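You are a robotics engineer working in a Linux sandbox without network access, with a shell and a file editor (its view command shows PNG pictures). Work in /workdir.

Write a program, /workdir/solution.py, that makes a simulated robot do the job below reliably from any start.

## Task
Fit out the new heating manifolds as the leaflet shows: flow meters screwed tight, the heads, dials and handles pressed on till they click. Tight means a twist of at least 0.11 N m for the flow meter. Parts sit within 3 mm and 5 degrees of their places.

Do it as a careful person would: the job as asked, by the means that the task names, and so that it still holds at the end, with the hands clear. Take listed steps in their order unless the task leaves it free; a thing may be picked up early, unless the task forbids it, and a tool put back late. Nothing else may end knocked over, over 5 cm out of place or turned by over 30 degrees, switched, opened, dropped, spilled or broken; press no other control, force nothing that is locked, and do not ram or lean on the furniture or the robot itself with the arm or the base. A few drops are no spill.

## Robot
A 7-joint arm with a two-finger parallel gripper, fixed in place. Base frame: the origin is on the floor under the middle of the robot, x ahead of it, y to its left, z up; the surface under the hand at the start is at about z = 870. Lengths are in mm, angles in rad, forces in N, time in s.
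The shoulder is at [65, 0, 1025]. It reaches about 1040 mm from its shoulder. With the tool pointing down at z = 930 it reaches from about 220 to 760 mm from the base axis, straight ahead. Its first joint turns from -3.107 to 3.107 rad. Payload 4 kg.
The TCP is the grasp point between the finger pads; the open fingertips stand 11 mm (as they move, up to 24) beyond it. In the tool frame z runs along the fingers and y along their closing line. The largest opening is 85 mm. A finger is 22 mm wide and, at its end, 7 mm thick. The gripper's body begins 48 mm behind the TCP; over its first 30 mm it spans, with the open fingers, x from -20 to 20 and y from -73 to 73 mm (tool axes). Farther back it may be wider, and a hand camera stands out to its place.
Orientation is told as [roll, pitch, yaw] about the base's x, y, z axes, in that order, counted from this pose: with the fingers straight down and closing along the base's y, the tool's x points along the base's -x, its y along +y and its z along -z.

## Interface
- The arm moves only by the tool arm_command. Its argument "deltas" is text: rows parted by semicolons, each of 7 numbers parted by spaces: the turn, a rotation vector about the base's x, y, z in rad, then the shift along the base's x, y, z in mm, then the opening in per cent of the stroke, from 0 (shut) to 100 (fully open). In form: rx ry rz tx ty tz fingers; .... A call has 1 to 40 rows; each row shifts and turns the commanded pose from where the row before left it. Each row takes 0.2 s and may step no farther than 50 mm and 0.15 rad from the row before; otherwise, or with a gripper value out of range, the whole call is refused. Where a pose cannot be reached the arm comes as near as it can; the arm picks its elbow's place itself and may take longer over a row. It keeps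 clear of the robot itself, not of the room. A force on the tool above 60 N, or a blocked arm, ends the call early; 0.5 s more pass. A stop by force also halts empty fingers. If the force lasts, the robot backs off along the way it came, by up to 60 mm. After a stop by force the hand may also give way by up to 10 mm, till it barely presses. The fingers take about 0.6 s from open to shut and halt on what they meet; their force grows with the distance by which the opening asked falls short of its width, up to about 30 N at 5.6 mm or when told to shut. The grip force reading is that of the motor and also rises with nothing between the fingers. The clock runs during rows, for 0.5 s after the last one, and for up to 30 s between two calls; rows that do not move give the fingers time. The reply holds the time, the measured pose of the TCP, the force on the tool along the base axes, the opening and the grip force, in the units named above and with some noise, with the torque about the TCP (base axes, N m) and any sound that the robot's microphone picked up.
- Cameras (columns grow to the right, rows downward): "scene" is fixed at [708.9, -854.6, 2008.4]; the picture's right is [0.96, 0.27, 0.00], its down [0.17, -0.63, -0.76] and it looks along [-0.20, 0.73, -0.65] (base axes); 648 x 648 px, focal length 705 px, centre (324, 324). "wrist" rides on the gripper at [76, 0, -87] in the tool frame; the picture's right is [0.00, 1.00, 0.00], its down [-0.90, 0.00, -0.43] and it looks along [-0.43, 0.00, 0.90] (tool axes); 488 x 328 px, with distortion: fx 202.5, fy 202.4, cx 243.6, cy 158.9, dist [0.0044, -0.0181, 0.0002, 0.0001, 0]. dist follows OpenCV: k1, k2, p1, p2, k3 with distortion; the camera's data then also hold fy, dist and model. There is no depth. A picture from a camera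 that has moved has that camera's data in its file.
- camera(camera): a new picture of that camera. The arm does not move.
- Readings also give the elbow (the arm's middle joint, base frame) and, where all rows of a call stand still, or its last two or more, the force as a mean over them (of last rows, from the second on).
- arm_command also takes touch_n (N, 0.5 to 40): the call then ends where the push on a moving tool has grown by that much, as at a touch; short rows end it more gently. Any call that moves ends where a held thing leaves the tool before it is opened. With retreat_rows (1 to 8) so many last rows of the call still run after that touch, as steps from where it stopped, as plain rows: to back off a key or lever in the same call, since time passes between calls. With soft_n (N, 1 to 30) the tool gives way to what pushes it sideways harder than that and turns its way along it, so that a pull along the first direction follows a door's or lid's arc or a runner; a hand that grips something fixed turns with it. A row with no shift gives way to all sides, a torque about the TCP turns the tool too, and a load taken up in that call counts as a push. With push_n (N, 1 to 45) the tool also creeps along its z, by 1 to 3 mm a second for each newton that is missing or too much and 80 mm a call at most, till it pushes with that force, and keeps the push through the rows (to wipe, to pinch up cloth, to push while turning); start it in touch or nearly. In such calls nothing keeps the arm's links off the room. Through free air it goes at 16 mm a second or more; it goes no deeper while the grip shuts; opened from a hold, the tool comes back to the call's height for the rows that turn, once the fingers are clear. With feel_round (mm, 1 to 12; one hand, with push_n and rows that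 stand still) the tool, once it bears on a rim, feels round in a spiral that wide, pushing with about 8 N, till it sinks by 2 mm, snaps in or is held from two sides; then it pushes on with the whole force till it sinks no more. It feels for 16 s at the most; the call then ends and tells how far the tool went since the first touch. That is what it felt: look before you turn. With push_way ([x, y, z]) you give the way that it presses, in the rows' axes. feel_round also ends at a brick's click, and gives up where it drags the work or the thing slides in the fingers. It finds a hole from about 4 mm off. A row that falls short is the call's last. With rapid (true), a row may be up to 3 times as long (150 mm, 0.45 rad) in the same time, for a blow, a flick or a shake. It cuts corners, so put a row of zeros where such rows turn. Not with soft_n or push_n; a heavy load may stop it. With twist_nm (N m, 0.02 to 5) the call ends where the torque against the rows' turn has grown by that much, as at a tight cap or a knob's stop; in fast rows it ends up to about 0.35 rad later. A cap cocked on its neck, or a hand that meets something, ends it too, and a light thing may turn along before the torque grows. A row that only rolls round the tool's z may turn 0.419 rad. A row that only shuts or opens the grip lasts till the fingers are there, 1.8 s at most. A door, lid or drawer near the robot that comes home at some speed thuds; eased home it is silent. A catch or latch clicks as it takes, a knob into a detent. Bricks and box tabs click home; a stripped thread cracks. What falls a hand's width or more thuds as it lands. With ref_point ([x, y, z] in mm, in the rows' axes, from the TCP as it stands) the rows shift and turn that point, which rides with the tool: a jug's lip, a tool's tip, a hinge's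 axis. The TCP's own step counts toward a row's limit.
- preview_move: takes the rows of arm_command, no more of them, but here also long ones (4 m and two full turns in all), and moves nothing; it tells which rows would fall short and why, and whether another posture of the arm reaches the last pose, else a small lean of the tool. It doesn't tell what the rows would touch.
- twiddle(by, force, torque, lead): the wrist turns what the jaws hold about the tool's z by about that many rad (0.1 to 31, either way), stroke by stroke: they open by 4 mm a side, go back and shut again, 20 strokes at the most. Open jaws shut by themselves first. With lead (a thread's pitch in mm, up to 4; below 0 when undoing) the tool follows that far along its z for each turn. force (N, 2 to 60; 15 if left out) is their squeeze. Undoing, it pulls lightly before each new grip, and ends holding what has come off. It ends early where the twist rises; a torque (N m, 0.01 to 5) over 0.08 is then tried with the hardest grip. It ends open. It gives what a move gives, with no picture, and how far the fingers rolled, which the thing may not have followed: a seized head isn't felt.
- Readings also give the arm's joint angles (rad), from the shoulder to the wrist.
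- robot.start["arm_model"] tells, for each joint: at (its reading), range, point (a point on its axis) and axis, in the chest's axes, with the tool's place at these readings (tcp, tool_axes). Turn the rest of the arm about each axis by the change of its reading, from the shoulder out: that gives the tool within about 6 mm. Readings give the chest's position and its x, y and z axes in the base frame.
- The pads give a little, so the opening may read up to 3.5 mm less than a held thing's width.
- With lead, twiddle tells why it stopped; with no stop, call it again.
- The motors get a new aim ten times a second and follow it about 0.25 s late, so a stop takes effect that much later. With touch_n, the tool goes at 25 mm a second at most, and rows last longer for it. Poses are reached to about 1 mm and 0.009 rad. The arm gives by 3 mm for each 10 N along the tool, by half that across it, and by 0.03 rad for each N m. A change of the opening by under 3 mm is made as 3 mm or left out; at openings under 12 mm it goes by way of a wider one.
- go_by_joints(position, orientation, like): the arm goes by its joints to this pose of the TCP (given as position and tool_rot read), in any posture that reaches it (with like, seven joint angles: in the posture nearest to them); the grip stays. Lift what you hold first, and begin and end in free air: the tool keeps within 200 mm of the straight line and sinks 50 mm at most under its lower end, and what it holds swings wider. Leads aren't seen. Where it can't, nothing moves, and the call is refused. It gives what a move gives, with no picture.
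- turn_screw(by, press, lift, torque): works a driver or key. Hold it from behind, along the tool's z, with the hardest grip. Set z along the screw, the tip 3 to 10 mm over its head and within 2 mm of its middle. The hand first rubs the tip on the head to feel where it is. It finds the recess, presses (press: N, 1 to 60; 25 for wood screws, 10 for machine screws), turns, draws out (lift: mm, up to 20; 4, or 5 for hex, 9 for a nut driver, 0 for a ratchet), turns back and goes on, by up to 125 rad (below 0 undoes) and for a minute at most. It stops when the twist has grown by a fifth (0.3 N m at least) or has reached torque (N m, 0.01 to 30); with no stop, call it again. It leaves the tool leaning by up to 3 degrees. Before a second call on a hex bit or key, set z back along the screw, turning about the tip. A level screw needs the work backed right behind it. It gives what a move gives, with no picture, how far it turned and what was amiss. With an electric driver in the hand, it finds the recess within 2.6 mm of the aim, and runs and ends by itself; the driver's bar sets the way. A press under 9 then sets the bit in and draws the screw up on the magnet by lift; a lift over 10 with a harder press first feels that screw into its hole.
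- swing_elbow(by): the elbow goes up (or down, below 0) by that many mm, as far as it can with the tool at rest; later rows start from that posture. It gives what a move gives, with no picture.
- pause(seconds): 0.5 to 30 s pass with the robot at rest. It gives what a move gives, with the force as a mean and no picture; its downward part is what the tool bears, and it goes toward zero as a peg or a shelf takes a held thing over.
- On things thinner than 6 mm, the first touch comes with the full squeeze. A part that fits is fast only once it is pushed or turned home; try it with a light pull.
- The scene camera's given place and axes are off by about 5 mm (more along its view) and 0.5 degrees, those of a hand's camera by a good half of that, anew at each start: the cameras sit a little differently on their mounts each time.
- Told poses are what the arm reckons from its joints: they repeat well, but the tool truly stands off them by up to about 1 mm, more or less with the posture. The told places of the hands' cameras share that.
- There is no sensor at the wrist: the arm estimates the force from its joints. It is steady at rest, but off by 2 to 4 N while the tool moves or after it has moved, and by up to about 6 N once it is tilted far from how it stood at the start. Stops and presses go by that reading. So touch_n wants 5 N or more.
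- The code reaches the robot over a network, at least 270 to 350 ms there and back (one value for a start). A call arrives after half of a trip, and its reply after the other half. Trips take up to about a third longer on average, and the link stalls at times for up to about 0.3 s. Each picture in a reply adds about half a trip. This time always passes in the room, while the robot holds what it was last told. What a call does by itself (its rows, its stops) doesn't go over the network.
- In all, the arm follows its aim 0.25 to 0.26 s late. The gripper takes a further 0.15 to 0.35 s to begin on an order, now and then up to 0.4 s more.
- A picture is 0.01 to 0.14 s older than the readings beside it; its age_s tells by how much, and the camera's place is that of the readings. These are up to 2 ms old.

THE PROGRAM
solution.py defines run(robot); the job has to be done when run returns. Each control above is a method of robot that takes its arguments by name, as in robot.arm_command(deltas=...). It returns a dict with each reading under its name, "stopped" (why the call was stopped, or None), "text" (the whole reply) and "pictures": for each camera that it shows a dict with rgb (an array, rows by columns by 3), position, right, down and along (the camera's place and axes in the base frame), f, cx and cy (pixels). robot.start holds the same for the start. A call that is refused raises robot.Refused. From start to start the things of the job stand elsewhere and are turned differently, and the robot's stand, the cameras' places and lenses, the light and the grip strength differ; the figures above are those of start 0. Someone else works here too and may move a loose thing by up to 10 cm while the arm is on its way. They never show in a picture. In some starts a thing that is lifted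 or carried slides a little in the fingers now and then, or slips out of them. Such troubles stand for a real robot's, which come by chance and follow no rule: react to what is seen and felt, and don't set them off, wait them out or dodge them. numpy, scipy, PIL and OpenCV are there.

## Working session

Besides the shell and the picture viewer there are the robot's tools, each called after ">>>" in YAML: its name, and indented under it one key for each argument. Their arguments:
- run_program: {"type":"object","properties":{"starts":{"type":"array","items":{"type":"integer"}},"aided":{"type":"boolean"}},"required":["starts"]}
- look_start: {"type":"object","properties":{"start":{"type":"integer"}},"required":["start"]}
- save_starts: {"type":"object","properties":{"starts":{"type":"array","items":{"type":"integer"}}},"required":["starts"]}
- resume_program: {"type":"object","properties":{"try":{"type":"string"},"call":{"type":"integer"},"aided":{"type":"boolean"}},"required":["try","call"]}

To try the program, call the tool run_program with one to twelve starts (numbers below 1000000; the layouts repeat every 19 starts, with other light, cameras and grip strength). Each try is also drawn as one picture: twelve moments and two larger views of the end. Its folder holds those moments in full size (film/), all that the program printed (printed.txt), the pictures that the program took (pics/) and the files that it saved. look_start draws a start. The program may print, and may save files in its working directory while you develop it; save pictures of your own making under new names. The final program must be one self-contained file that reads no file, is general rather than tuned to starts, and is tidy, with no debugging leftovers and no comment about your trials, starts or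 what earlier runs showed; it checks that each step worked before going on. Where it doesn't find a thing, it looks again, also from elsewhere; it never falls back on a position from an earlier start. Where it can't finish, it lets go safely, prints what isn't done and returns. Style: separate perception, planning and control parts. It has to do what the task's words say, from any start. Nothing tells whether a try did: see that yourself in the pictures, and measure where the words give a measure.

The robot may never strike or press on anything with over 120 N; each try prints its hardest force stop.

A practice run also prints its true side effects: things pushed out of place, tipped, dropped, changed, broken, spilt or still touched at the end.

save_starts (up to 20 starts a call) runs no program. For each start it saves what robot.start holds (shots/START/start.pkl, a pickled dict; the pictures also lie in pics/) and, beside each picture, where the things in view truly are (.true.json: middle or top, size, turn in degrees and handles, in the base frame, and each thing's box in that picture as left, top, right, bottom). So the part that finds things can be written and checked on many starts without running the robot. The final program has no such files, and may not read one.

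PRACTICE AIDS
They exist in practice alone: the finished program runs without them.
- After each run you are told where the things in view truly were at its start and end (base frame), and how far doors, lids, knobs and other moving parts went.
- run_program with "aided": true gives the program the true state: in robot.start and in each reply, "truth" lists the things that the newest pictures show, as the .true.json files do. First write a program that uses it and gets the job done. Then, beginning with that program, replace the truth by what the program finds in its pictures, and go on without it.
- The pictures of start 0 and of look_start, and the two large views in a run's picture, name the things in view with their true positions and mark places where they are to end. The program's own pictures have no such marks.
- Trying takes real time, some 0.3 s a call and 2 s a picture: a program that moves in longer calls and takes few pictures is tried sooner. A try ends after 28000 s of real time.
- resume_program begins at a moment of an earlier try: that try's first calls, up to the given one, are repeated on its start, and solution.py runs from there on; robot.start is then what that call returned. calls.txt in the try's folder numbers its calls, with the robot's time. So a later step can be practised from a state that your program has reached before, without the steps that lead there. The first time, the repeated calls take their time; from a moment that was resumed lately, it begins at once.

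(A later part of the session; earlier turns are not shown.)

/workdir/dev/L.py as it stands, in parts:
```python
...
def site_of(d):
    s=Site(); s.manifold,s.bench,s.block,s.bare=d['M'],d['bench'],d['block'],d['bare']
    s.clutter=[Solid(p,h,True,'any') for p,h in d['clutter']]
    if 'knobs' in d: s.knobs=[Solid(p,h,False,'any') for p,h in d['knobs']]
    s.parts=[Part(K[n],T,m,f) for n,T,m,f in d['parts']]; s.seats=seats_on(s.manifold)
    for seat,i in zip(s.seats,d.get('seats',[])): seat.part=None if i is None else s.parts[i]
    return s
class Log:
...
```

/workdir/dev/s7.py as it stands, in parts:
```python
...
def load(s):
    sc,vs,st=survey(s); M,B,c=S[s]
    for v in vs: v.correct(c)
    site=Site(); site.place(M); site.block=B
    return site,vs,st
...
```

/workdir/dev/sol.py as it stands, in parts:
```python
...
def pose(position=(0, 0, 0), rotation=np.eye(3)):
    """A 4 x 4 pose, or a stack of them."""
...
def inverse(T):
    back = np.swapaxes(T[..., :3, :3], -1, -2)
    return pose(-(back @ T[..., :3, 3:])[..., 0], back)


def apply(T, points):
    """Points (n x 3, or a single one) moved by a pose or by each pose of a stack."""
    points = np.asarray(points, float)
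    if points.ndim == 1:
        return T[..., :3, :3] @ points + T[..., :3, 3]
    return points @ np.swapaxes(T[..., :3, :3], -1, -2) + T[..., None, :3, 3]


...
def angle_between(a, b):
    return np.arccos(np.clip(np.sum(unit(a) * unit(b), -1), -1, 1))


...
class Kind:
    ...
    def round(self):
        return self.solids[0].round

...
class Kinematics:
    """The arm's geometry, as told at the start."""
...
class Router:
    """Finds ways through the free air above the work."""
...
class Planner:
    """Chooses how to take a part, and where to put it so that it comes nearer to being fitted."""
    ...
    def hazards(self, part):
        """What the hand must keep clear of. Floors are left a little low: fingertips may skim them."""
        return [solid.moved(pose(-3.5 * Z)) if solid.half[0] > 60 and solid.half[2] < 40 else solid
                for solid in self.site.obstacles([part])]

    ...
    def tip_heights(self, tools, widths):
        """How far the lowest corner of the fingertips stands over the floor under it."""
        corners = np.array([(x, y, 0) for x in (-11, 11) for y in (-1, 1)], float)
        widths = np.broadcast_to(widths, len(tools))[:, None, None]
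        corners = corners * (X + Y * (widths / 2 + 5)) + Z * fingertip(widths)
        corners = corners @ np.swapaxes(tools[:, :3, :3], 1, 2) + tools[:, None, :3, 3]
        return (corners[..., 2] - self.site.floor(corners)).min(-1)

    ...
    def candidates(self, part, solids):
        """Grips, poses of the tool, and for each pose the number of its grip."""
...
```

```bash
cd /workdir/dev; cat src/e_parts.py
```

```text
# =============================================================================
# Perception: the parts
# =============================================================================

LOOKALIKES = {'red': ('red', 'any'), 'white': ('white', 'steel', 'room', 'any'),
              'blue': ('blue', 'any'), 'brass': ('brass', 'room', 'any')}


class Evidence:
    """What a picture says for or against each paint, apart from what known things explain."""

    def __init__(self, view, known):
        self.view = view
        tints, white = view.tints(), PAINTS.index('white')
        self.votes = np.float16(np.maximum(2 * np.moveaxis(view.paints, -1, 0), LOOKS['gloom'](*tints)) - 1)
        self.votes[white] = np.maximum(self.votes[white], LOOKS['shade'](*tints) - 1)
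        self.depth = np.where(view.open_sight > 0, np.float32(np.inf), np.float32(0))
        self.explain(known, 'room')

    def explain(self, solids, elsewhere=''):
        depth, number = self.view.render(solids)
        self.depth = np.minimum(self.depth, depth)
        colours = [solid.colour for solid in solids] + [elsewhere]
        for votes, paint in zip(self.votes, PAINTS):
            alike = np.uint8([colour in LOOKALIKES[paint] for colour in colours])[number]
            alike = cv2.dilate(alike, np.ones((3, 3), np.uint8)) > 0
            votes[alike] = np.minimum(votes[alike], 0)

    def cells(self, pixels):
        columns, rows = np.moveaxis(np.rint(pixels).astype(int), -1, 0)
        return np.clip(rows, 0, self.depth.shape[0] - 1), np.clip(columns, 0, self.depth.shape[1] - 1)

    def depth_at(self, pixels):
        return self.depth[self.cells(pixels)]

    def sample(self, points, paints):
        """The votes at these points, and whether the points are in sight."""
        rows, columns = self.cells(self.view.project(points))
        in_sight = self.depth[rows, columns] > norm(points - self.view.eye) - 2
        return self.votes[paints, rows, columns].astype(float), in_sight

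    def worth(self, point):
        """How much this picture counts for what lies round a point."""
        pixel = self.view.project(point)
        inside = np.all((pixel > -10) & (pixel < np.add(self.view.lens.size[::-1], 10)))
        return inside * min(self.view.scale(point), 1.2) ** 2 * unit(self.view.eye - point)[2]


def weigh(kind, poses, evidence):
    """For each pose: the area that the pictures bear out, the area in sight and the whole area.

    `evidence` holds pairs of a weight and a picture's evidence. What a part hides of
    itself is allowed for only where a single pose is weighed.
    """
    points, normals, paints = kind.patches
    places = apply(poses, points)
    sums = 0
    for weight, picture in evidence:
        toward = unit(apply(inverse(poses), picture.view.eye) - kind.pivot)
        areas = weight * np.maximum(toward @ normals.T, 0)
        if len(poses) == 1:
            areas *= ~hidden(kind.solids, apply(inverse(poses[0]), picture.view.eye), points)
        votes, in_sight = picture.sample(places, paints)
        sums = sums + np.stack([areas * in_sight * votes, areas * in_sight, areas]).sum(-1)
    return sums


def best_pictures(evidence, point, count=4):
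    """The pictures that show a place best, with weights that add up to one."""
    around = point + np.vstack([heading(circle(6)) * 14, Z * 8])
    worths = np.array([picture.worth(point) * picture.sample(around, 0)[1].mean()
                       for picture in evidence])
    order = [i for i in np.argsort(-worths)[:count] if worths[i] > max(0.05, 0.15 * worths.max())]
    return [(worths[i] / worths[order].sum(), evidence[i]) for i in order]


def buried(kind, poses, solids):
    """For each pose, the share of the part that would be inside these solids."""
    return np.mean(clearance(solids, apply(poses, kind.skin[::5]), 1.0) < -2.5, -1)


def guess_poses(kinds, seed, pictures, site):
    """The likeliest parts, in rough poses, near a seed."""
    random = np.random.default_rng(0)
    fixtures = [solid for solid in site.fixtures() if solid.distance(seed) < 50]

    def rank(kind, tilt, states):
        poses = site.rest(kind, seed + states * (1, 1, 0), states[:, 2], np.radians(tilt))
        gain, seen, _ = weigh(kind, poses, pictures)
        gain -= 0.05 * seen * (tilt != kind.tilts[0]) + 800 * buried(kind, poses, fixtures)
        order = np.argsort(-gain)
        return gain[order[0]], kind, poses[order[0]], tilt, states[order]

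    guesses = []
    for kind in kinds:
        size = max(solid.half[0] for solid in kind.solids)
        for tilt in kind.tilts:
            plain = kind.round and tilt % 180 == 0
            rings = ((0.3, 6), (0.6, 12), (0.9, 12)) if plain else ((0.55, 6),)
            offsets = np.vstack([np.zeros(3)] + [heading(circle(n)) * r * size for r, n in rings])
            for yaws in np.split(circle(1 if plain else 12), 1 if tilt % 180 == 0 else 3):
                guesses.append(rank(kind, tilt, np.vstack([offsets + Z * yaw for yaw in yaws])))
    for spread in (1.0, 0.8, 0.6, 0.4, 0.25):
        best = max(guess[0] for guess in guesses)
        guesses = [guess for guess in guesses if guess[0] >= best - spread * (0.6 * abs(best) + 100)]
        for i, (_, kind, _, tilt, states) in enumerate(guesses):
            elite = states[:int(6 * spread) + 1]
            noise = random.normal(size=(36, 3)) * spread * (4.5, 4.5, 0.2)
            guesses[i] = rank(kind, tilt, np.vstack([elite, elite[np.arange(36) % len(elite)] + noise]))
    guesses = [guess[:3] for guess in guesses]
    guesses += [(weigh(kind, T[None], pictures)[0, 0], kind, T) for kind in kinds
                for T in site.stands(kind) if norm((T[:3, 3] - seed)[:2]) < 30]
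    guesses.sort(key=lambda guess: -guess[0])
    parts = [Part(kind, T) for gain, kind, T in guesses if gain > max(0.55 * guesses[0][0], 10)]
    return [part for i, part in enumerate(parts) if not any(map(part.near, parts[:i]))][:4]


def seeds(evidence, site):
    """Places on the bench with paint that nothing known explains, as (paints, point)."""
    cell = 4.0
    grid = bench_grid(site.bench, cell)
    grid[..., 2] = site.floor(grid) + 20
    total, count = 0, 0.05
    for picture in evidence:
        votes, in_sight = picture.sample(grid, np.arange(len(PAINTS))[:, None, None])
        weight = in_sight * picture.view.scale(grid) ** 2 * unit(picture.view.eye - grid)[..., 2] ** 4
        total, count = total + weight * np.maximum(votes, 0), count + weight
    shares = ndimage.gaussian_filter(total / count, (0, 6 / cell, 6 / cell))
    nearby = ndimage.maximum_filter(shares, (1, 9, 9)) > 0.12
    shares[PAINTS.index('brass')] *= 0.45
    share = shares.max(0)
    peaks = np.argwhere((share == ndimage.maximum_filter(share, 5)) & (share > 0.1))
    for row, column in sorted(peaks, key=lambda cell: -share[tuple(cell)]):
        yield set(itertools.compress(PAINTS, nearby[:, row, column])), grid[row, column]


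def trace_edges(kind, T, picture, reach):
    """Searches a picture for the edges of a part within `reach` pixels of where they should be.

    Returns points in the part's frame, the normals in the picture, where along them
    the edges are, how clear each is (0 to 1), and which way along them is outward.
    """
    view, solids = picture.view, moved(kind.solids, T)
    spacing = max(1.5, 2.0 / view.scale(T[:3, 3]))
    points, tangents, insets = map(np.vstack, zip(*[solid.edges(view.eye, spacing) for solid in solids]))
    pixels = view.project(points)
    normals = unit(view.project(points + 0.1 * tangents) - pixels)[:, ::-1] * (1, -1)
    distances = norm(points - view.eye)
    keep = cast(solids, view.eye, unit(points - view.eye))[0] > distances - 0.3
    for side in (-2, 2):
        keep &= picture.depth_at(pixels + side * normals) > distances - 4
    paints = np.array([PAINTS.index(s.colour) if s.colour in PAINTS else -1 for s in solids] + [-1])
    before, after = (paints[cast(solids, view.eye, view.rays(pixels + side * normals))[1]]
                     for side in (-0.5, 0.5))
    keep &= before != after
    points, normals, before, after = (a[keep] for a in (points + insets, normals, before, after))
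    pixels = view.project(points)

    steps = np.arange(-reach - 2, reach + 2.1, 0.5)
    lines = pixels[:, None] + steps[:, None] * normals[:, None]
    rgb, shares = view.read(view.smooth, lines), view.read(view.paints, lines)
    shares = np.concatenate([shares, np.zeros_like(shares[..., :1])], -1)
    each = np.arange(len(points))
    fall = shares[each, :, before] - shares[each, :, after]
    fall = (fall[:, :-6] + fall[:, 1:-5] - fall[:, 5:-1] - fall[:, 6:]) / 2
    change = norm(rgb[:, 4:-2] - rgb[:, 2:-4]) / (norm(rgb[:, 3:-3]) + 30)
    steps = steps[3:-3]
    response = change * np.clip(fall + 0.1, 0, 0.7) * np.exp(-0.7 * (steps / reach) ** 2)
    best = response[:, 1:-1].argmax(1) + 1
    found = steps[best] + 0.5 * peak(*(change[each, best + i] for i in (-1, 0, 1)))
    return (apply(inverse(T), points), normals, np.sum(pixels * normals, 1) + found,
            ramp(response[each, best], 0.005, 0.04), 1.0 * (after < 0) - (before < 0))


def fit_outline(kind, T, pictures, leeway, axes=np.eye(3), reaches=(4, 3, 2, 1.5)):
    """Fits a part's pose to its edges. Returns the pose and the share of edges that agree.

    `leeway` is how far the pose may be off, along and about the given axes. A seventh
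    unknown is by how many pixels blur and glare make the part look swollen.
    """
    stiffness = block_diag(axes, axes, 1).T / np.r_[leeway, 0.25][:, None]
    prior = stiffness.T @ stiffness
    probes = np.vstack([np.zeros(6), np.diag([0.1] * 3 + [0.003] * 3)])
    step, agreed = np.zeros(7), 0.0
    for reach in reaches:
        poses = nudged(T, step[:6] + probes, kind.pivot)
        traces = []
        for picture in pictures:
            points, normals, places, *rest = trace_edges(kind, poses[0], picture, reach)
            traces.append((places - np.sum(picture.view.project(apply(poses, points)) * normals, -1), *rest))
        misses, clearness, outward = map(np.hstack, zip(*traces))
        if len(clearness) < 12:
            return T, 0.0
        slopes = np.vstack([(misses[0] - misses[1:]) / np.diag(probes[1:])[:, None], outward]).T
        miss, change = misses[0] - step[6] * outward, np.zeros(7)
        for _ in range(5):
            left = miss - slopes @ change
            weighted = slopes.T * 0.5 * clearness / (1 + (left / (0.35 * reach)) ** 2)
            change = np.linalg.solve(weighted @ slopes + prior, weighted @ miss - prior @ step)
        step += change
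        agreed = np.mean(clearness * (np.abs(left) < 1))
    return nudged(T, step[:6], kind.pivot), agreed


def fit_resting(kind, T, evidence, site):
    """Refines the pose of a part that rests on something. Also tells how many edges agree."""
    pictures = [picture for _, picture in best_pictures(evidence, apply(T, kind.pivot))]
    if not pictures:
        return T, 0.0
    rise, lean = (2.5, 0.07) if len(pictures) > 1 else (1.0, 0.03)
    T, agreed = fit_outline(kind, T, pictures, (8, 8, rise, lean, lean, 0.3))
    middle = apply(T, kind.pivot)
    tilt = min(np.radians(kind.tilts), key=lambda tilt: abs(tilt - angle_between(T[:3, 2], Z)))
    level = np.cross(Z, T[:3, 2])
    yaw = np.arctan2(level[1], level[0]) if kind.round and norm(level) > 0.3 else yaw_of(T)
    props = [solid for solid in site.fixtures() if solid.distance(middle) < 45]
    propped = clearance(props, apply(T, kind.hull) + 4 * Z, 10.0).min() < 3.5
    for plain in [*site.stands(kind), site.rest(kind, middle, yaw, tilt)]:
        if norm(apply(plain, kind.pivot) - middle) < 7 and angle_between(plain[:3, 2], T[:3, 2]) < 0.22:
            plain, plainly = fit_outline(kind, plain, pictures, (8, 8, 0.15, 0.002, 0.002, 0.3),
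                                         reaches=(3, 2, 1.5))
            if plainly > (0.9 if propped else 0.8) * agreed:
                return plain, plainly
    return T, agreed


def appraise(part, evidence):
    """The area that the pictures bear out, its share of what is in sight, and the share in sight."""
    pictures = best_pictures(evidence, part.middle)
    if not pictures:
        return 0.0, 0.0, 0.0
    gain, seen, whole = weigh(part.kind, part.pose[None], pictures)[:, 0]
    return gain, gain / (seen + 0.05 * whole), seen / whole


def convincing(merit, share):
    """Whether edges and paint together show that a part is there."""
    return merit > 0.36 and share > min(0.05, 0.55 - merit)


def empty_port(part, pictures):
    """Whether what seems an insert in a port shows that port's rim and bore, not an even brass top."""
    if part.kind is not INSERT or part.middle[2] < BENCH_LEVEL + 70:
        return False
    face = np.vstack([heading(circle(16)) * radius for radius in (4.5, 6.5, 8.5)]) + Z * 30.7
    for view in (picture.view for _, picture in pictures):
        pixels = view.project(apply(part.pose, face))
        bright, dim = np.percentile(view.read(view.smooth, pixels)[:, 0] + 4, (85, 15))
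        if bright < 1.75 * dim and view.read(view.paints, pixels)[:, PAINTS.index('brass')].mean() > 0.12:
            return False
    return True


def bore_up(part, pictures):
    """Whether what seems an upright head shows no button, being upside down."""
    if part.kind is not HEAD or part.tilt > 0.6:
        return False
    button = apply(part.pose, heading(circle(8)) * 4 + Z * HEAD.length)
    return max(picture.sample(button, PAINTS.index('blue'))[0].mean() for _, picture in pictures) < -0.1


def has_room(part, site, taken):
    """Whether a part can be where it seems to be, beside what is known and the solids just found."""
    others = site.part_solids() + taken
    if site.standing(part):
        return clearance(taken + [solid for other in site.loose for solid in other.solids], part.middle) > 1
    return (buried(part.kind, part.pose, site.fixtures()) < 0.08
            and buried(part.kind, part.pose, others) < 0.2 and clearance(others, part.middle) > 1)


def identify(paints, seed, evidence, site, hints, taken):
    """The part that best explains the paint at a seed, or None."""
    pictures = best_pictures(evidence, seed)
    kinds = [kind for kind in site.wanted() if paints & set(kind.signs)]
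    if not pictures or not kinds or clearance(taken, seed) < 6:
        return None
    guesses = guess_poses(kinds, seed, pictures, site)
    guesses += [hint for hint in hints if hint.kind in kinds and clearance(hint.solids, seed) < 10]
    options = {None: 0}
    for guess in guesses:
        part = Part(guess.kind, *fit_resting(guess.kind, guess.pose, evidence, site))
        gain, share, in_sight = appraise(part, evidence)
        if (convincing(part.merit, share) and in_sight > 0.3 and has_room(part, site, taken)
                and not empty_port(part, pictures) and not bore_up(part, pictures)):
            options[part] = max(gain + 20, 1) * part.merit ** 2
    return max(options, key=options.get)


def spot_parts(evidence, site, hints=()):
    """Parts that show in the pictures and are not known yet. Hints are parts seen there before.

    A poor fit waits till the good ones have explained what they can.
    """
    found = []
    perched = [Part(kind, perch) for kind in site.missing() for perch in site.perches(kind)]
    hints = [*hints, *[part for part in perched if appraise(part, evidence)[1] > -0.1]]
    queue = [*seeds(evidence, site), *[(set(hint.kind.signs), hint.middle) for hint in hints]]
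    for strict in (True, False):
        queue, leads = [], queue
        for lead in leads:
            part = identify(*lead, evidence, site, hints, [solid for part in found for solid in part.solids])
            if part and strict and part.doubtful:
                queue.append(lead)
            elif part:
                found.append(part)
                for picture in evidence:
                    picture.explain(part.solids)
    return found


def review(views, site, subject=None):
    """Brings the loose parts of the site, and above all the subject, in line with new pictures."""
    loose = site.loose
    evidence = [Evidence(view, site.scenery(loose)) for view in views]
    doubted = []
    for part in loose:
        others = site.part_solids([part])
        clear = [picture for picture in evidence if picture.worth(part.middle) > 0.1
                 and hidden(others, picture.view.eye, apply(part.pose, part.kind.hull)).mean() < 0.3]
        if clear:
            _, share, in_sight = appraise(part, clear)
            close = part is subject or max(picture.worth(part.middle) for picture in clear) > 1
            if in_sight > 0.6 and (close or share < -0.2):
                doubted.append(part)
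    site.parts = [part for part in site.parts if part not in doubted]
    for picture in evidence:
        picture.explain([solid for part in site.loose for solid in part.solids])
    found = spot_parts(evidence, site, doubted)
    site.astray = sorted(doubted, key=lambda old: old is not subject) + site.astray
    for old in list(site.astray):
        alike = [part for part in found if part.kind is old.kind and norm(part.middle - old.middle) < 110]
        if alike:
            new = min(alike, key=lambda part: norm(part.middle - old.middle))
            found.remove(new)
            old.pose, old.merit = new.pose, new.merit
            site.astray.remove(old)
            site.parts.append(old)
    site.parts += found


def track(part, views, site):
    """A part's pose refined in new pictures: None if it is not there, unchanged if it is hidden."""
    kind, evidence = part.kind, [Evidence(view, site.scenery([part])) for view in views]
    if appraise(part, evidence[-1:])[2] < 0.3:
        return part.pose
    for chosen in (evidence[-1:], evidence):
        seen = Part(kind, *fit_resting(kind, part.pose, chosen, site))
        shows = seen.merit > 0.5 or convincing(seen.merit + 0.06, appraise(seen, chosen)[1])
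        if not shows or norm(seen.middle - part.middle) > 6:
            return None
    swing = np.cross(part.pose[:3, 2], seen.pose[:3, 2]) if kind.round else turn_between(part.pose, seen.pose)
    return nudged(part.pose, np.r_[seen.middle - part.middle, swing], kind.pivot)


def fit_in_hand(kind, T, view, site):
    """The pose of a held part. The given one stands unless the part has plainly slid or turned.

    One picture tells little of depth, so the part is taken to slide downward only.
    """
    picture, across = Evidence(view, site.scenery()), view.tool[:3, 1]
    down = unit(across * across[2] - Z)
    axes, pads = frame(down, np.cross(across, down)), apply(view.tool, Z * (fingertip(view.opening) - 8))
    steps = np.array([np.r_[down * slide, across * angle] for slide in np.arange(-2, 15, 2.0)
                      for angle in np.linspace(-0.75, 0.75, 21)])
    poses = nudged(T, steps, apply(inverse(T), pads))
    gains, _, wholes = weigh(kind, poses, [(1.0, picture)])
    guess = poses[np.argmax(gains / wholes.mean() - norm(steps * (1, 1, 1, 20, 20, 20)) / 150)]
    fits = [fit_outline(kind, T, [picture], (1.2, 0.8, 1.2, 0.01, 0.03, 0.01), axes, (3, 2, 1.5))]
    fits += [fit_outline(kind, start, [picture], (0.7, 0.8, 4, 0.02, 0.1, 0.02), axes, (5, 3, 2, 1.5))
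             for start in (T, guess)]
    gains, areas, _ = np.hstack([weigh(kind, fit[None], [(1.0, picture)]) for fit, _ in fits])
    merits, shares = np.array([merit for _, merit in fits]), gains / (areas[0] + 1)
    best = 1 + np.argmax((merits + shares)[1:])
    seen = fits[best][0]
    pixels = norm(view.project(apply(seen, kind.hull)) - view.project(apply(T, kind.hull))).mean()
    plain = merits[best] > max(merits[0] + 0.15, 0.45) and shares[best] > shares[0] + 0.05 and pixels > 3
    return seen if plain else T


def seated(seat, views, site):
    """Whether a part is home on its seat, as far as the pictures tell."""
    kind, others = seat.kind, [other.part for other in (seat, seat.base) if other]
    evidence = [Evidence(view, site.scenery(others)) for view in views]
    best = best_pictures(evidence, apply(seat.pose, kind.pivot) + Z * 12)
    if not best or appraise(seat.part, evidence)[2] < 0.5:
        return True
    if empty_port(seat.part, best):
        return False
    pictures = [picture for _, picture in best]
    fits = [fit_outline(kind, T, pictures, (0.4, 0.4, 3, 0.01, 0.01, 0.03), reaches=(3, 2, 1.5))
            for T in (seat.pose, seat.perch)]
    T, merit = max(fits, key=lambda fit: fit[1])
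    return merit > 0.4 and (T - seat.pose)[2, 3] < 4
```

```bash
cd /workdir/dev; cat src/j_arm.py; cat rec.py; cat droptest.py; cat L.py; cat pk1.py; cat dr1.py
```

```text
# =============================================================================
# Control: the arm
# =============================================================================

class Trouble(Exception):
    """A step did not work out; the job may go on in another way."""


class Refusal(Trouble):
    """The robot did not take an order."""


class Slip(Trouble):
    """The held part has left the fingers."""


class Miss(Trouble):
    """The held part did not go on its seat."""


FINGERS_DOWN = np.diag([-1.0, 1.0, -1.0])


class Arm:
    """The robot's controls, with its latest readings."""

    def __init__(self, robot):
        self.robot = robot
        self.reading = robot.start
        self.asked = STROKE
        self.correction = np.eye(4)
        self.holding = False
        self.sounds = ''

    @property
    def tool(self):
        axes = Rotation.from_euler('xyz', self.reading['tool_rot']).as_matrix() @ FINGERS_DOWN
        return pose(self.reading['position'], axes)

    @property
    def joints(self):
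        return np.array(self.reading['joint angles'], float)

    @property
    def opening(self):
        return float(np.clip(self.reading['grip_width'], 0, STROKE))

    @property
    def force(self):
        return np.array(self.reading['ft_force'], float)

    @property
    def clicked(self):
        """Whether a catch has been heard to take, and not to let go again."""
        return max(self.sounds.rfind('snap'), self.sounds.rfind('click')) > self.sounds.rfind('pop')

    @property
    def stopped(self):
        return self.reading['stopped'] or ''

    def send(self, control, **arguments):
        try:
            self.reading = getattr(self.robot, control)(**arguments)
        except self.robot.Refused as refusal:
            raise Refusal(f'{control} was refused: {refusal}') from refusal
        self.sounds += str(self.reading.get('heard') or '')
        if self.holding and ('left the tool' in self.stopped or self.opening < 3):
            self.holding = False
            raise Slip('the part slipped out of the fingers')

    def rows(self, steps, **options):
        """Runs rows of (turn, shift) with the opening last asked."""
        text = ';'.join(' '.join(f'{value:.5f}' for value in (*step, self.asked / STROKE * 100))
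                        for step in steps)
        self.send('arm_command', deltas=text, **options)

    def glide(self, *goals, step=30.0, **options):
        """Takes the tool in straight lines through these poses, by at most `step` for each row."""
        steps = []
        for a, b in zip((self.tool, *goals), goals):
            change = np.r_[turn_between(a, b), (b - a)[:3, 3]]
            count = int(np.ceil(max(norm(change[:3]) / 0.1, norm(change[3:]) / step, 1)))
            steps += [change / count] * count
        for first in range(0, len(steps), 40):
            self.rows(steps[first:first + 40], **options)
            if self.stopped:
                break

    def reach(self, *goals):
        """Glides through these poses. Tells whether the tool got to the last one."""
        self.glide(*goals)
        return (not self.stopped and norm((self.tool - goals[-1])[:3, 3]) < 6
                and norm(turn_between(self.tool, goals[-1])) < 0.05)

    def shift(self, offset, **options):
        self.glide(shifted(self.tool, offset), **options)

    def hold(self, count, **options):
        self.rows([np.zeros(6)] * count, **options)

    def set_opening(self, opening):
        self.asked = float(np.clip(opening, 0, STROKE))
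        self.hold(2)

    def swing(self, tool, joints):
        """Takes the arm by its joints to a posture, in which the tool has this pose."""
        angles = Rotation.from_matrix(tool[:3, :3] @ FINGERS_DOWN).as_euler('xyz')
        self.send('go_by_joints', position=tool[:3, 3].tolist(), orientation=angles.tolist(),
                  like=joints.tolist())

    def look(self):
        picture = self.robot.camera(camera='wrist')['pictures']['wrist']
        return View(picture, self.tool, self.opening, self.correction)

    def look_from_afar(self):
        return View(self.robot.camera(camera='scene')['pictures']['scene'])


class Pilot:
    """Takes the arm through free air."""

    def __init__(self, arm, router):
        self.arm, self.router, self.kinematics = arm, router, router.kinematics
        self.cargo = None

    @property
    def points(self):
        """What rides with the tool."""
        return hand_points(round(self.arm.asked), True)[0] if self.cargo is None else self.cargo

    def rise(self):
        goal = self.router.aloft(self.arm.tool, self.points)
        if norm((goal - self.arm.tool)[:3, 3]) > 1:
            self.arm.glide(goal)

    def travel(self, posture):
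        """Takes the arm to a posture. Where the robot refuses a way, it tries another in shorter strides."""
        for stride in (1.1, 0.6, 0.35):
            self.rise()
            route = self.router.route(self.arm.joints, posture, self.points)
            if not route:
                raise Trouble('no way through the air')
            with suppress(Refusal):
                for goal in route:
                    self.swing(goal, stride)
                return
        self.kinematics.bar(posture)
        raise Trouble('every way through the air was refused')

    def swing(self, goal, stride):
        start = self.arm.joints
        count = int(np.abs(goal - start).max() / stride) + 1
        for joints in np.linspace(start, goal, count + 1)[1:]:
            self.arm.swing(self.kinematics.forward(joints)[0], joints)
            if self.arm.stopped:
                raise Trouble(f'the arm was stopped: {self.arm.stopped}')

    def approach(self, posture, path, opening=None):
        """Goes to the head of a path, and along it to the pose close by its end."""
        if opening is not None:
            self.arm.set_opening(opening)
        self.travel(posture)
        if not self.arm.reach(path[0], path[1]):
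            raise Trouble('the hand did not get there')

    def ferry(self, posture, path):
        """Like `approach`, with a part in the fingers: low over the bench, if there is such a way."""
        arm = self.arm
        way = self.router.low_way((arm.tool, path[1]), (arm.joints, posture), self.points)
        if way is None or not (arm.reach(way[0]) and arm.reach(*way) and arm.reach(path[1])):
            self.approach(posture, path)

    def view(self, target, distance, side=Z, upward=None, blockers=()):
        """Takes a picture of a point, or returns None if there is no place to take it from."""
        self.rise()
        postures = self.router.outlooks(target, distance, self.arm.joints, self.points, side, upward, blockers)
        for posture in itertools.islice(postures, 0, 20, 4):
            try:
                self.travel(posture)
                return self.arm.look()
            except Trouble:
                continue
        return None
import pickle, time, traceback, os
class Rec:
    """Logs every call to log.pkl (a stream of pickles)."""
    def __init__(s, robot):
        s.r = robot; s.start = robot.start; s.Refused = robot.Refused; s.f = open('log.pkl', 'wb'); s.n = 0; s.t = 0; s.truth = []
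        s.put(('start', {}, robot.start))
    def put(s, item): pickle.dump(item, s.f); s.f.flush()
    def __getattr__(s, name):
        def f(**kw):
            s.n += 1
            try: r = getattr(s.r, name)(**kw)
            except s.Refused as e:
                s.put((name, kw, 'refused ' + str(e))); raise
            s.t = r.get('time', s.t)
            if name == 'camera': s.truth = r.get('truth') or []
            s.put((name, kw, {k: v for k, v in r.items() if k not in ('pictures', 'truth') or name == 'camera'})); return r
        return f
def site_state(site):
    return dict(M=site.manifold, bench=site.bench, block=site.block, clutter=[(c.pose, c.half) for c in site.clutter], bare=site.bare, knobs=[(c.pose, c.half) for c in site.knobs],
                parts=[(p.kind.name, p.pose, p.merit, p.fitted) for p in site.parts], seats=[site.parts.index(s.part) if s.part in site.parts else None for s in site.seats])
def instrument(job, robot):
    out = open('trace.txt', 'w')
    def say(*a): print(robot.n, '%.0fs' % robot.t, *a, file=out, flush=True)
    def inM(p): return apply(inverse(job.site.manifold), p).round().astype(int).tolist()
    def nm(k): return k.name.replace('valve ', '').replace('flow ', '')
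    def where(p): return '%s%s t%.0f m%.2f' % (nm(p.kind), str(inM(p.middle)).replace(' ', ''), np.degrees(p.tilt), p.merit)
    def terr(kind, T, R=np.eye(3)):
        z = kind.hull[:, 2]; c = apply(T, Z * (z.min() + z.max()) / 2); w = kind.name.split()[-1]
        ts = [t for t in robot.truth if 'centre' in t and (w in t['name'] or (w == 'dial' and 'thermo' in t['name']))]
        if not ts: return ''
        t = min(ts, key=lambda t: norm(c - t['centre']))
        return 'TRUE%s t%s' % (str(((t['centre'] - c) @ R).round(1).tolist()).replace(' ', ''), t.get('tilt'))
    def wrap_(obj, name, before=None, after=None, loud=False):
        f = getattr(obj, name)
        def g(*a, **k):
            if before: before(*a, **k)
            t = time.process_time()
            try: r = f(*a, **k)
            except Trouble as e:
                if loud: say('  TROUBLE in', name, type(e).__name__, e, 'at', inM(job.arm.tool[:3, 3]) if job.site.manifold is not None else '', [f.name for f in traceback.extract_tb(e.__traceback__) if f.name != "g"][1:3])
                raise
            if after: after(r, time.process_time() - t, *a, **k)
            return r
        setattr(obj, name, g)
    def snap(tag, **k): robot.put(('site', dict(tag=tag, **k), dict(site_state(job.site), correction=job.arm.correction)))
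    def picked(k, t, part, seat, *a):
        if any(f.name == 'shove' for f in traceback.extract_stack()): return
        snap('pick', part=job.site.parts.index(part), seat=seat and job.site.seats.index(seat))
        say('plan', where(part), terr(part.kind, part.pose), 'NONE' if k is None else 'c%.1f w%.0f/%d sl%.0f lean%.0f -> %s%.0f %s' % (k.cost, k.grip.width, k.opening, np.degrees(k.grip.slant), np.degrees(angle_between(k.path[2][:3, 2], -Z)), k.landing.manner, np.degrees(angle_between(k.landing.pose[:3, 2], Z)), inM(k.landing.pose[:3, 3])[:2]), '%.1fs' % t)
    wrap_(job.planner, 'pick', after=picked)
    wrap_(job.lookout, 'set_up', after=lambda r, t: (snap('setup'), say('setup %.0fs' % t, (inverse(job.site.manifold) @ job.site.bench)[:2, 3].round(1), 'clutter', [inM(c.pose[:3, 3])[:2] for c in job.site.clutter], len(job.site.bare), 'missing', [k.name for k in job.site.missing()], len(job.site.parts), '; '.join(where(p) for p in job.site.parts if p.merit < 0.55))), loud=True)
    wrap_(job.lookout, 'search', before=lambda *a: snap('search'), after=lambda r, t, k: say('SEARCH', k.name, '; '.join(where(p) for p in job.site.loose if p.kind is k)))
    wrap_(job.lookout, 'look_round', before=lambda *a: snap('round'), after=lambda r, t, p, k: say('  ROUND', k.name, 'LOST' if k in job.site.missing() else '', '; '.join(where(p) for p in job.site.loose if p.kind is k)))
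    wrap_(job.lookout, 'inspect', before=lambda p: snap('inspect', part=job.site.parts.index(p)))
    wrap_(job.hand, 'reach_for', after=lambda r, t, p, *a: say('  reach', terr(p.kind, p.pose, job.arm.tool[:3, :3]), 'short %.1f' % norm((r[0] - job.arm.tool)[:3, 3])))
    wrap_(job.hand, 'lower', after=lambda r, t, *a: say('  lowered %.1f' % r, job.arm.sounds))
    wrap_(job.hand, 'feel_in', after=lambda r, t, *a: say('  FELT', job.arm.stopped[16:50], job.arm.sounds))
    for name in ('press_on', 'screw_in'):
        wrap_(job.hand, name, after=lambda r, t, tool, *a, name=name: say('  ' + name, r, '%.1f' % job.hand.short_of(tool), job.arm.sounds, job.arm.reading.get('fingers rolled', '')))
    wrap_(job.hand, 'press_home', before=lambda p: say('  THUMB'), after=lambda *a: say('  thumbed', job.arm.sounds), loud=True)
    wrap_(job.planner, 'shove', after=lambda r, t, p, l: say('  SHOVE', r and (r.shift @ job.site.manifold[:3, :3]).round(), '%.1fs' % t))
    wrap_(job.hand, 'put_aside', before=lambda: say('  PUT ASIDE'), loud=True)
    wrap_(job.hand, 'replan', after=lambda r, t, *a: say('  REPLAN', r.manner, inM(r.pose[:3, 3])))
    wrap_(job, 'advance', loud=True)
    wrap_(job.pilot.router, 'low_way', after=lambda r, t, *a: r is None and say('  NOLOW'))
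    wrap_(job.arm, 'reach', after=lambda r, t, *g: r or say('  SHORT', len(g), job.arm.stopped[:90], '%.1f %.2f' % (norm((job.arm.tool - g[-1])[:3, 3]), norm(turn_between(job.arm.tool, g[-1]))), job.arm.joints.round(2).tolist()))
    fih, sc = fit_in_hand, seated
    def fit_in_hand_(kind, T, view, *a):
        S = fih(kind, T, view, *a); R = view.tool[:3, :3]
        robot.put(('inhand', dict(kind=kind.name), dict(T=T, S=S, correction=job.arm.correction)))
        say('  inhand', 'same' if S is T else 'MOVED %s %s' % ((apply(S - T, kind.pivot) @ R).round(1), np.degrees(turn_between(T, S) @ R).round(0)), terr(kind, T, R)); return S
    def seat_check_(seat, views, site):
        snap('seat', seat=site.seats.index(seat), views=len(views)); r = sc(seat, views, site)
        say('  seat', site.seats.index(seat), r, terr(seat.kind, seat.pose)); return r
    globals().update(fit_in_hand=fit_in_hand_, seated=seat_check_)
    return say
_run, _Job = run, Job
def run(robot):
    robot = Rec(robot); job = _Job(robot); say = instrument(job, robot)
    globals()['Job'] = lambda robot: job
    try: _run(robot)
    except Exception:
        say('CRASH', traceback.format_exc()); raise
    say('END cpu %.0f' % time.process_time(), job.undone())
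_ferry = Pilot.ferry
_drops = {}
def _dropping_ferry(self, posture, path):
    """Practice only: lets parts go over the manifolds."""
    arm, site = self.arm, self.router.site
    Mi = inverse(site.manifold); end = apply(Mi, path[2][:3, 3])
    rng = _drops.setdefault('rng', np.random.default_rng(int(abs(site.manifold[0, 3]) * 1e4) % 100000))
    key = (int(np.sign(end[0])), int(round(end[1] / 25)), int(self.arm.opening // 10))
    onseat = abs(end[0]) < 62 and -260 < end[1] < 90 and end[2] > 75
    n = _drops[key] = _drops.get(key, 0) + 1
    if onseat and rng.uniform() < (0.75 if n == 1 else 0.3 if n == 2 else 0):
        way = self.router.low_way((arm.tool, path[1]), (arm.joints, posture), self.points)
        if way is not None:
            p = apply(Mi, way[:, :3, 3]); over = np.flatnonzero((np.abs(p[:, 0]) < 80) & (p[:, 1] > -300) & (p[:, 1] < 105) & (p[:, 2] > 100))
            arm.reach(way[0]); width = arm.opening
            if rng.uniform() < 0.4 or len(over) < 2:
                arm.reach(*way); arm.reach(shifted(path[1], Z * rng.uniform(0, 25)))
                arm.holding = False; arm.asked = width + 4; arm.hold(3)
            else:
                i = max(int(rng.choice(over)) - 2, 1); arm.reach(*way[:i])
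                arm.holding = False; arm.asked = width + 4; arm.glide(*way[i - 1:i + 4])
            raise Slip('PRACTICE DROP')
    _ferry(self, posture, path)
Pilot.ferry = _dropping_ferry
Job.TRIES = 9
from data import *
import os,time
K={k.name:k for k in STOCK}
def run_dir(tag):
    tag=str(tag)
    if '_' in tag:
        a,b=tag.split('_'); return f'/workdir/runs/{int(a):03d}_start{b}'
    return sorted(glob.glob(f'/workdir/runs/*_start{tag}'))[-1]
def stream(tag):
    f=open(run_dir(tag)+'/log.pkl','rb'); out=[]
    while True:
        try: out.append(pickle.load(f))
        except Exception: return out
def site_of(d):
    s=Site(); s.manifold,s.bench,s.block,s.bare=d['M'],d['bench'],d['block'],d['bare']
    s.clutter=[Solid(p,h,True,'any') for p,h in d['clutter']]
    if 'knobs' in d: s.knobs=[Solid(p,h,False,'any') for p,h in d['knobs']]
    s.parts=[Part(K[n],T,m,f) for n,T,m,f in d['parts']]; s.seats=seats_on(s.manifold)
    for seat,i in zip(s.seats,d.get('seats',[])): seat.part=None if i is None else s.parts[i]
    return s
class Log:
    def __init__(s,tag):
        s.items=stream(tag); s.start=s.items[0][2]; s.pics={}; s.calls={}; s.sites=[]; s.inhand=[]; n=0; last=s.start; s.correction=np.eye(4)
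        for name,kw,r in s.items[1:]:
            if name=='site': s.sites.append((n,kw,r)); s.correction=r['correction']; continue
            if name=='inhand': s.inhand.append((n,kw,r)); continue
            n+=1; s.calls[n]=(name,kw,r)
            if isinstance(r,str): continue
            if 'grip_width' in r: last=r
            if name=='camera' and kw['camera']=='wrist': s.pics[n]=(r['pictures']['wrist'],tool_of(last),min(85,max(0,last['grip_width'])))
    def view(s,n): return View(*s.pics[n],s.correction)
    def site(s,n): return site_of([r for m,kw,r in s.sites if m<=n][-1])
    def show(s,a,b):
        M=inverse(s.sites[0][2]['M'])
        for n in range(a,b+1):
            name,kw,r=s.calls[n]
            k={x:y for x,y in kw.items() if x not in('deltas','like','position','orientation','push_way')}
            if isinstance(r,str) or name=='camera': print(n,name,r if isinstance(r,str) else ''); continue
            T=M@tool_of(r); extra={x:y for x,y in r.items() if y and x not in ('time','position','tool_rot','ft_force','torque','grip_width','finger_force','joint angles','elbow','chest position','chest axes','text','pictures','mean force','truth')}
            print(n,name[:6],k,T[:3,3].round(1),'z',T[:3,2].round(2),'F',r['ft_force'],'w',r['grip_width'],str(extra)[:150])
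from L import *
L=Log(sys.argv[1]); kin=Kinematics(L.start)
for n,kw,r in L.sites:
    if kw['tag']!='pick' or n not in eval(sys.argv[2]): continue
    site=site_of(r); part=site.parts[kw['part']]; seat=None if kw['seat'] is None else site.seats[kw['seat']]
    pl=Planner(kin,site,Router(kin,site)); t=time.time(); k=pl.pick(part,seat); Mi=inverse(site.manifold)
    print(n,part.kind.name,apply(Mi,part.middle).round(),(Mi@part.pose)[:3,2].round(2),k and 'c%.1f w%.0f/%d sl%.0f z%s out%s -> %s'%(k.cost,k.grip.width,k.opening,np.degrees(k.grip.slant),(Mi@k.path[2])[:3,2].round(2),(Mi[:3,:3]@k.way_out).round(2),k.landing.manner),'%.1fs'%(time.time()-t))
from L import *
import re,gc
out=[]
for d in sorted(glob.glob('/workdir/runs/%s_*'%sys.argv[1])):
    tag=d.split('/')[-1].replace('_start','_'); L=Log(tag); Mi=inverse(L.sites[0][2]['M']); lines=open(d+'/trace.txt').read().split('\n')
    for i,l in enumerate(lines):
        if 'PRACTICE' not in l: continue
        n=int(l.split()[0]); plan=[x for x in lines[:i] if ' plan ' in x][-1]; kind=re.search(r'plan (\w* ?\w+)\[',plan).group(1); w=kind.split()[-1]
        def T(k): return [t for t in L.calls[k][2].get('truth') or [] if w in t['name']]
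        seen=[t for k in L.pics if n-60<k<n for t in T(k)]
        new=[t for k in L.pics if n<k<n+25 for t in T(k) if all(norm(np.subtract(t['centre'],o['centre']))>3 for o in seen)]
        at=np.array(eval(re.search(r'at (\[.*?\])',l).group(1)))
        new.sort(key=lambda t:norm((apply(Mi,t['centre'])-at)[:2])+200*(t['tilt']<4 and apply(Mi,t['centre'])[2]>70 and norm((apply(Mi,t['centre'])-at)[:2])>25))
        t=new[0] if new else None; p=t and apply(Mi,t['centre'])
        nxt=[]
        for x in lines[i+1:i+14]:
            if ' plan ' in x: nxt.append('N' if 'NONE' in x else 'c'+re.search(r' c(\d+)',x).group(1))
            elif 'LOST' in x: nxt.append('L')
            elif 'TROUBLE' in x and 'PRACTICE' not in x and 'hard' not in x: nxt.append('T')
            elif 'PRACTICE' in x or ' seat ' in x: break
        out.append((w,tag,n,at.tolist(),t and p.round().astype(int).tolist(),t and t['tilt'],t and round((t['yaw']+np.degrees(yaw_of(Mi)))%180),' '.join(nxt)))
    del L; gc.collect()
pickle.dump(out,open('drops_%s.pkl'%sys.argv[1],'wb'))
for o in sorted(out,key=lambda o:(o[0],o[4] or [999])): print(*[str(x).replace(' ','') if isinstance(x,list) else x for x in o])
```

```bash
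cd /workdir/dev; export OMP_NUM_THREADS=1; cat > z1.py <<'E'
from L import *
L=Log('26_6'); kin=Kinematics(L.start)
for n,kw,r in L.sites:
    if kw['tag']!='pick' or n!=1042: continue
    site=site_of(r); Mi=inverse(site.manifold)
    for p in site.loose: print(p.kind.name, apply(Mi,p.middle).round(), np.degrees(p.tilt).round(), round(p.merit,2))
    part=site.parts[kw['part']]; seat=None if kw['seat'] is None else site.seats[kw['seat']]
    pl=Planner(kin,site,Router(kin,site))
    rests=pl.rests(part,seat,part.pose); print(len(rests[0]), np.sort(rests[2])[:5])
    solids=pl.hazards(part); grips,tools,numbers=pl.candidates(part,solids)
    lean = angle_between(tools[:, :3, 2], -Z)
    widths = np.array([grip.width for grip in grips])[numbers]
    u=(lean<1.2)&(np.abs(tools[:,2,1])<0.5); print(u.sum()); th=pl.tip_heights(tools[u],widths[u]); print((th>1.2).sum(), th.max())
    print(apply(Mi,part.pose[:3,3]), (Mi@part.pose)[:3,2])
for k in L.pics:
    if 1030<k<1045:
        for t in L.calls[k][2]['truth']:
            if 'dial' in t['name'] or 'thermo' in t['name']: print(k,t['name'],apply(Mi,t['centre']).round(),t['tilt'])
E
python z1.py; grep -n "blue dial" ../runs/026_start6/trace.txt | head -12 | cut -c1-200
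```

```text
blue dial [-32. 171.  33.] 0.0 0.84
red dial [ 18. 355.  24.] 0.0 0.83
red dial [-32. 169.  45.] 46.0 0.54
valve insert [  -8. -175.   24.] 79.0 0.53
blue handle [ -48. -390.    8.] 90.0 0.97
valve head [ 102. -218.   25.] 0.0 0.45
red handle [  97. -481.    8.] 90.0 0.9
blue handle [ -47. -399.   16.] 0.0 0.77
624 [0. 0. 0. 0. 0.]
7056
1308 4.914905896935011
[-31.87041573 171.01770566   9.2622431 ] [ 3.97857944e-04 -8.67484882e-05  9.99999917e-01]
1038 dial thermometer [ 18. 355.  16.] 0
1038 dial thermometer [-32. 171.  25.] 0
1042 dial thermometer [ 18. 355.  16.] 0
1042 dial thermometer [-32. 171.  25.] 0
1044 dial thermometer [ 18. 355.  16.] 0
1044 dial thermometer [-32. 171.  25.] 0
186:1042 2768s plan blue dial[-32,171,33] t0 m0.84 TRUE[-0.5,0.2,-0.7] t0 NONE 0.8s
187:1042 2768s   TROUBLE in advance Trouble the blue dial is hard to get at; others go first at [-27, 178, 149] []
188:1046 2776s plan blue dial[-32,171,33] t0 m0.84 TRUE[-0.5,0.2,-0.7] t0 NONE 0.6s
190:1046 2776s   TROUBLE in advance Trouble no grip on the blue dial at [-58, 197, 142] []
191:1050 2788s plan blue dial[-32,171,33] t0 m0.84 TRUE[-0.5,0.2,-0.7] t0 NONE 0.5s
193:1050 2788s   TROUBLE in advance Trouble no grip on the blue dial at [-59, 197, 142] []
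194:1054 2799s plan blue dial[-32,171,33] t0 m0.84 TRUE[-0.5,0.2,-0.7] t0 NONE 0.4s
196:1054 2799s   TROUBLE in advance Trouble no grip on the blue dial at [-58, 197, 142] []
197:1058 2810s plan blue dial[-32,171,33] t0 m0.84 TRUE[-0.5,0.2,-0.7] t0 NONE 0.5s
199:1058 2810s   TROUBLE in advance Trouble no grip on the blue dial at [-58, 197, 142] []
200:1062 2822s plan blue dial[-32,171,33] t0 m0.84 TRUE[-0.5,0.2,-0.7] t0 NONE 0.5s
202:1062 2822s   TROUBLE in advance Trouble no grip on the blue dial at [-58, 196, 143] []
```

```bash
cd /workdir/dev; export OMP_NUM_THREADS=1; python - <<'E'
import pickle
out=pickle.load(open('drops_026.pkl','rb'))
for o in sorted(out,key=lambda o:(o[0],o[4] or [999])):
    p=o[4]
    if p is None or (abs(p[0])<70 and -300<p[1]<110 and not (o[5]<4 and p[2]>70)): print(*[str(x).replace(' ','') if isinstance(x,list) else x for x in o])
E
cat x11.py; cat data.py | head -60; sed -n 1,60p src/a_geometry.py | grep -n "^def\|^class" ; grep -n "^def \|^class \|    def " src/a_geometry.py src/c_view.py src/g_motion.py | cut -d: -f3- | tr -d '\n' | cut -c1-3500
```

```text
dial 026_2 1503 [-42,0,137] [-41,0,89] 5 11 c0
dial 026_6 1089 [-17,19,136] [-10,97,25] 46 61 L c16 T L c16 T L c17 T c6
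dial 026_3 1210 [-12,35,120] [-6,88,28] 180 67 c17 c6 c0
dial 026_9 1173 [-28,-1,137] [-1,9,28] 180 31 c22 c21 c7 c0
dial 026_10 1070 [-42,0,152] [12,24,23] 46 177 c10 c0
handle 026_9 1478 [-42,65,130] [-6,53,20] 90 66 N N N c11 c6
handle 026_9 1320 [42,64,144] [-2,90,27] 71 165 L c17 T N c13 c6
handle 026_6 1401 [-42,65,148] [0,56,20] 90 130 N N N N T N T
handle 026_10 1324 [-42,65,152] [41,12,-864] 90 174 L
handle 026_3 1375 [42,65,138] [46,83,82] 61 91 L N N T N T N
head 026_7 766 [42,-132,157] [3,-202,61] 128 0 L c11 c6 c0 T L
head 026_2 366 [42,-83,156] [30,-89,103] 29 36 L c6 c0
head 026_10 415 [42,-83,150] [36,-87,99] 19 121 L c5 T L c5 c1
head 026_1 547 [45,-88,182] [36,-86,100] 20 24 L c11 c6 c0
head 026_9 519 [42,-84,169] [39,-89,101] 19 9 L c5 c0
head 026_10 638 [38,-153,185] [40,-74,99] 20 93 L c7 T L c5 c0
head 026_1 725 [42,-134,161] [43,-138,101] 13 39 L c4
head 026_1 447 [43,-83,163] [43,-89,101] 15 32 L c7 c1
head 026_8 528 [43,-83,160] [44,-88,101] 17 27 L c8 c1
head 026_6 437 [43,-83,165] [48,-85,101] 16 5 L c6 c1
head 026_2 317 [42,-85,157] [48,-75,100] 22 54 L c5 c0
insert 026_6 226 [43,-183,146] [-9,-175,23] 78 53 c9 c1
insert 026_10 216 [49,-83,134] [-3,-55,21] 78 88 c1
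insert 026_1 300 [42,-233,155] [6,-217,23] 90 144 N L T L N T N T
insert 026_8 178 [42,-133,141] [8,-107,23] 90 176 c1
insert 026_7 124 [42,-82,154] [37,-82,87] 77 46 L c1 T c4
insert 026_7 395 [46,-196,137] [44,-187,87] 20 120 L c11 T L c4
meter 026_1 1156 [50,-208,186] [-11,-211,25] 98 4 c27 c26 T c26 T c23
meter 026_3 914 [-35,-107,172] [-11,-91,25] 98 31 c19 c13 c8
meter 026_8 1080 [-42,-209,168] [-9,-184,25] 98 162 N N T N T N T N
meter 026_2 1040 [0,-62,172] [-9,-32,35] 108 43 c11 c7 c0
meter 026_9 794 [-42,-58,145] [-4,-123,25] 97 174 N c11 c8 c0
meter 026_3 870 [-42,-108,169] [2,-109,45] 0 164 c7 c0
meter 026_8 965 [-42,-158,170] [5,-155,45] 0 102 c8 c0
from L import *
# crops round a point (M frame) in the pictures between two calls
L=Log(sys.argv[1]); a,b=eval(sys.argv[2]); h=int(sys.argv[4]) if len(sys.argv)>4 else 50; ims=[]
M=L.sites[0][2]['M']; at=apply(M,eval(sys.argv[3])); s=max(1,180//h)
for n in [k for k in L.pics if a<=k<=b]:
    v=L.view(n); px=v.project(at)
    if not(10<px[0]<478 and 10<px[1]<318) or v.scale(at)<float(os.environ.get('MINS',0.6)) or v.read(v.open_sight,px[None])[0]<1: continue
    later=[r for m,kw,r in L.sites if m>=n]; site=site_of(later[0] if later else L.sites[-1][2])
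    im=overlay(v,[x for p in site.loose if norm(p.middle-at)<70 for x in p.solids] if os.environ.get('OV','1')=='1' else [],at,h,s); cv2.putText(im,str(n),(5,22),0,0.7,(0,255,255),2); ims.append(im)
print(len(ims)); ims=[ims[int(i)] for i in np.linspace(0,len(ims)-1,min(len(ims),int(os.environ.get('N',12))))]
while len(ims)%4: ims.append(ims[0]*0)
cv2.imwrite('/workdir/dev/a.png',np.vstack([np.hstack(ims[i:i+4]) for i in range(0,len(ims),4)]))
import pickle,glob,json,sys,numpy as np
sys.path.insert(0,'/workdir/dev')
from sol import *
from mont import mont
def log(s):
    d={0:'009'}.get(s,'010' if s<10 else '011')
    return pickle.load(open(f'/workdir/runs/{d}_start{s}/log.pkl','rb'))
def tool_of(r): return pose(r['position'],Rotation.from_euler('xyz',r['tool_rot']).as_matrix()@FINGERS_DOWN)
def views_of(L):
    out=[];op=85
    for name,kw,r in L:
        if isinstance(r,str): continue
        if 'grip_width' in r: op=min(85,max(0,r['grip_width'])); tool=tool_of(r)
        if name=='camera' and kw['camera']=='wrist': out.append(View(r['pictures']['wrist'],tool,op))
    return out
def survey(s):
    L=log(s); return View(L[0][2]['pictures']['scene']),views_of(L),L[0][2]
def truth(s):
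    out={}
    for f in glob.glob(f'/workdir/shots/{s}/pics/*.true.json'):
        j=json.load(open(f))
        for t in (j if isinstance(j,list) else j['things']): out[str(t.get('name'))+str(t.get('centre'))]=t
    return list(out.values())
def overlay(v,solids,at,h=40,s=5,extra=()):
    c=v.project(at); A=np.array([[s,0,s*(h-c[0])],[0,s,s*(h-c[1])]])
    im=cv2.warpAffine(np.ascontiguousarray(v.rgb[...,::-1]),A,(2*h*s,2*h*s),flags=cv2.INTER_CUBIC)
    im=np.uint8(np.clip(im*(150/max(np.percentile(im,90),60))*1.2,0,255))
    for ss,col in ((solids,(0,255,0)),(extra,(255,0,255))):
        if not ss: continue
        P,_,I=map(np.vstack,zip(*[x.edges(v.eye,1.5) for x in ss])); P=(P+I)[cast(ss,v.eye,unit(P-v.eye))[0]>norm(P-v.eye)-.3]
        for u in (v.project(P)-c+h)*s: cv2.circle(im,(int(round(u[0])),int(round(u[1]))),0,col,2)
    return im
29:def norm(v):
33:def unit(v):
37:def wrap(angle):
41:def circle(count):
45:def heading(angle):
50:def pose(position=(0, 0, 0), rotation=np.eye(3)):
59:def rotation_by(vector):
def norm(v):def unit(v):def wrap(angle):def circle(count):def heading(angle):def pose(position=(0, 0, 0), rotation=np.eye(3)):def rotation_by(vector):def turn(axis, angle):def frame(z_axis, x_hint):def inverse(T):def apply(T, points):def shifted(T, offset):def nudged(T, step, pivot=(0, 0, 0)):def turn_between(a, b):def yaw_of(T):def angle_between(a, b):class Solid:    def moved(self, T):    def rounded(self, *bevels):    def bounds(self):    def local(self, points):    def distance(self, points):    def entry(self, eye, rays):    def edges(self, eye, spacing=2.0):        def line(middle, axis):    def patches(self, spacing):        def cells(half):    def outline(self):    def skin(self, spacing):        def steps(half):def box(x, y, z, colour=''):def rod(start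, end, diameter, colour=''):def post(diameter, bottom, top, colour='', at=(0, 0)):def moved(solids, T):def clearance(solids, points, reach=60.0):def cast(solids, eye, rays):def hidden(solids, eye, points, slack=0.5):def ramp(value, low, high):def peak(before, at, after):class Lens:    def bend(self, flat):    def project(self, points):    def rays(self, pixels):def all_rays(lens):class View:    def __init__(self, picture, tool=None, opening=None, correction=np.eye(4)):    def correct(self, correction):    def project(self, points, camera=None):    def rays(self, pixels):    def scale(self, points):    def read(image, pixels):    def render(self, solids):    def hand(self):    def open_sight(self):    def smooth(self):    def tints(self):    def layer(self, name):    def paints(self):def mosaic(views, name, points):class Kinematics:    def __init__(self, start):    def forward(self, joints):    def guesses(self, tools):    def upper_arm(self, joints):    def bar(self, joints):    def elbow_room(self, joints):    def strain(self, joints):    def ease(self, tools):    def solve(self, tools, joints):    def follow(self, tools, near=None):    def limbs(self, joints):def safest_lanes(lanes, risks):class Router:    def __init__(self, kinematics, site):    def room(self, joints, points):    def headroom(self, tools, points):    def drawn_back(self, tools, points, margin):    def aloft(self, tool, points):    def lanes(self, tools, postures):    def low_way(self, tools, postures, points):    def route(self, start, goal, points):        def free(a, b):        def grow(tree, via, choices):    def vias(self, start, goal, spread, points, count=240):    def outlooks(self, target, distance, joints, points, side=Z, upward=None, blockers=()):
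```

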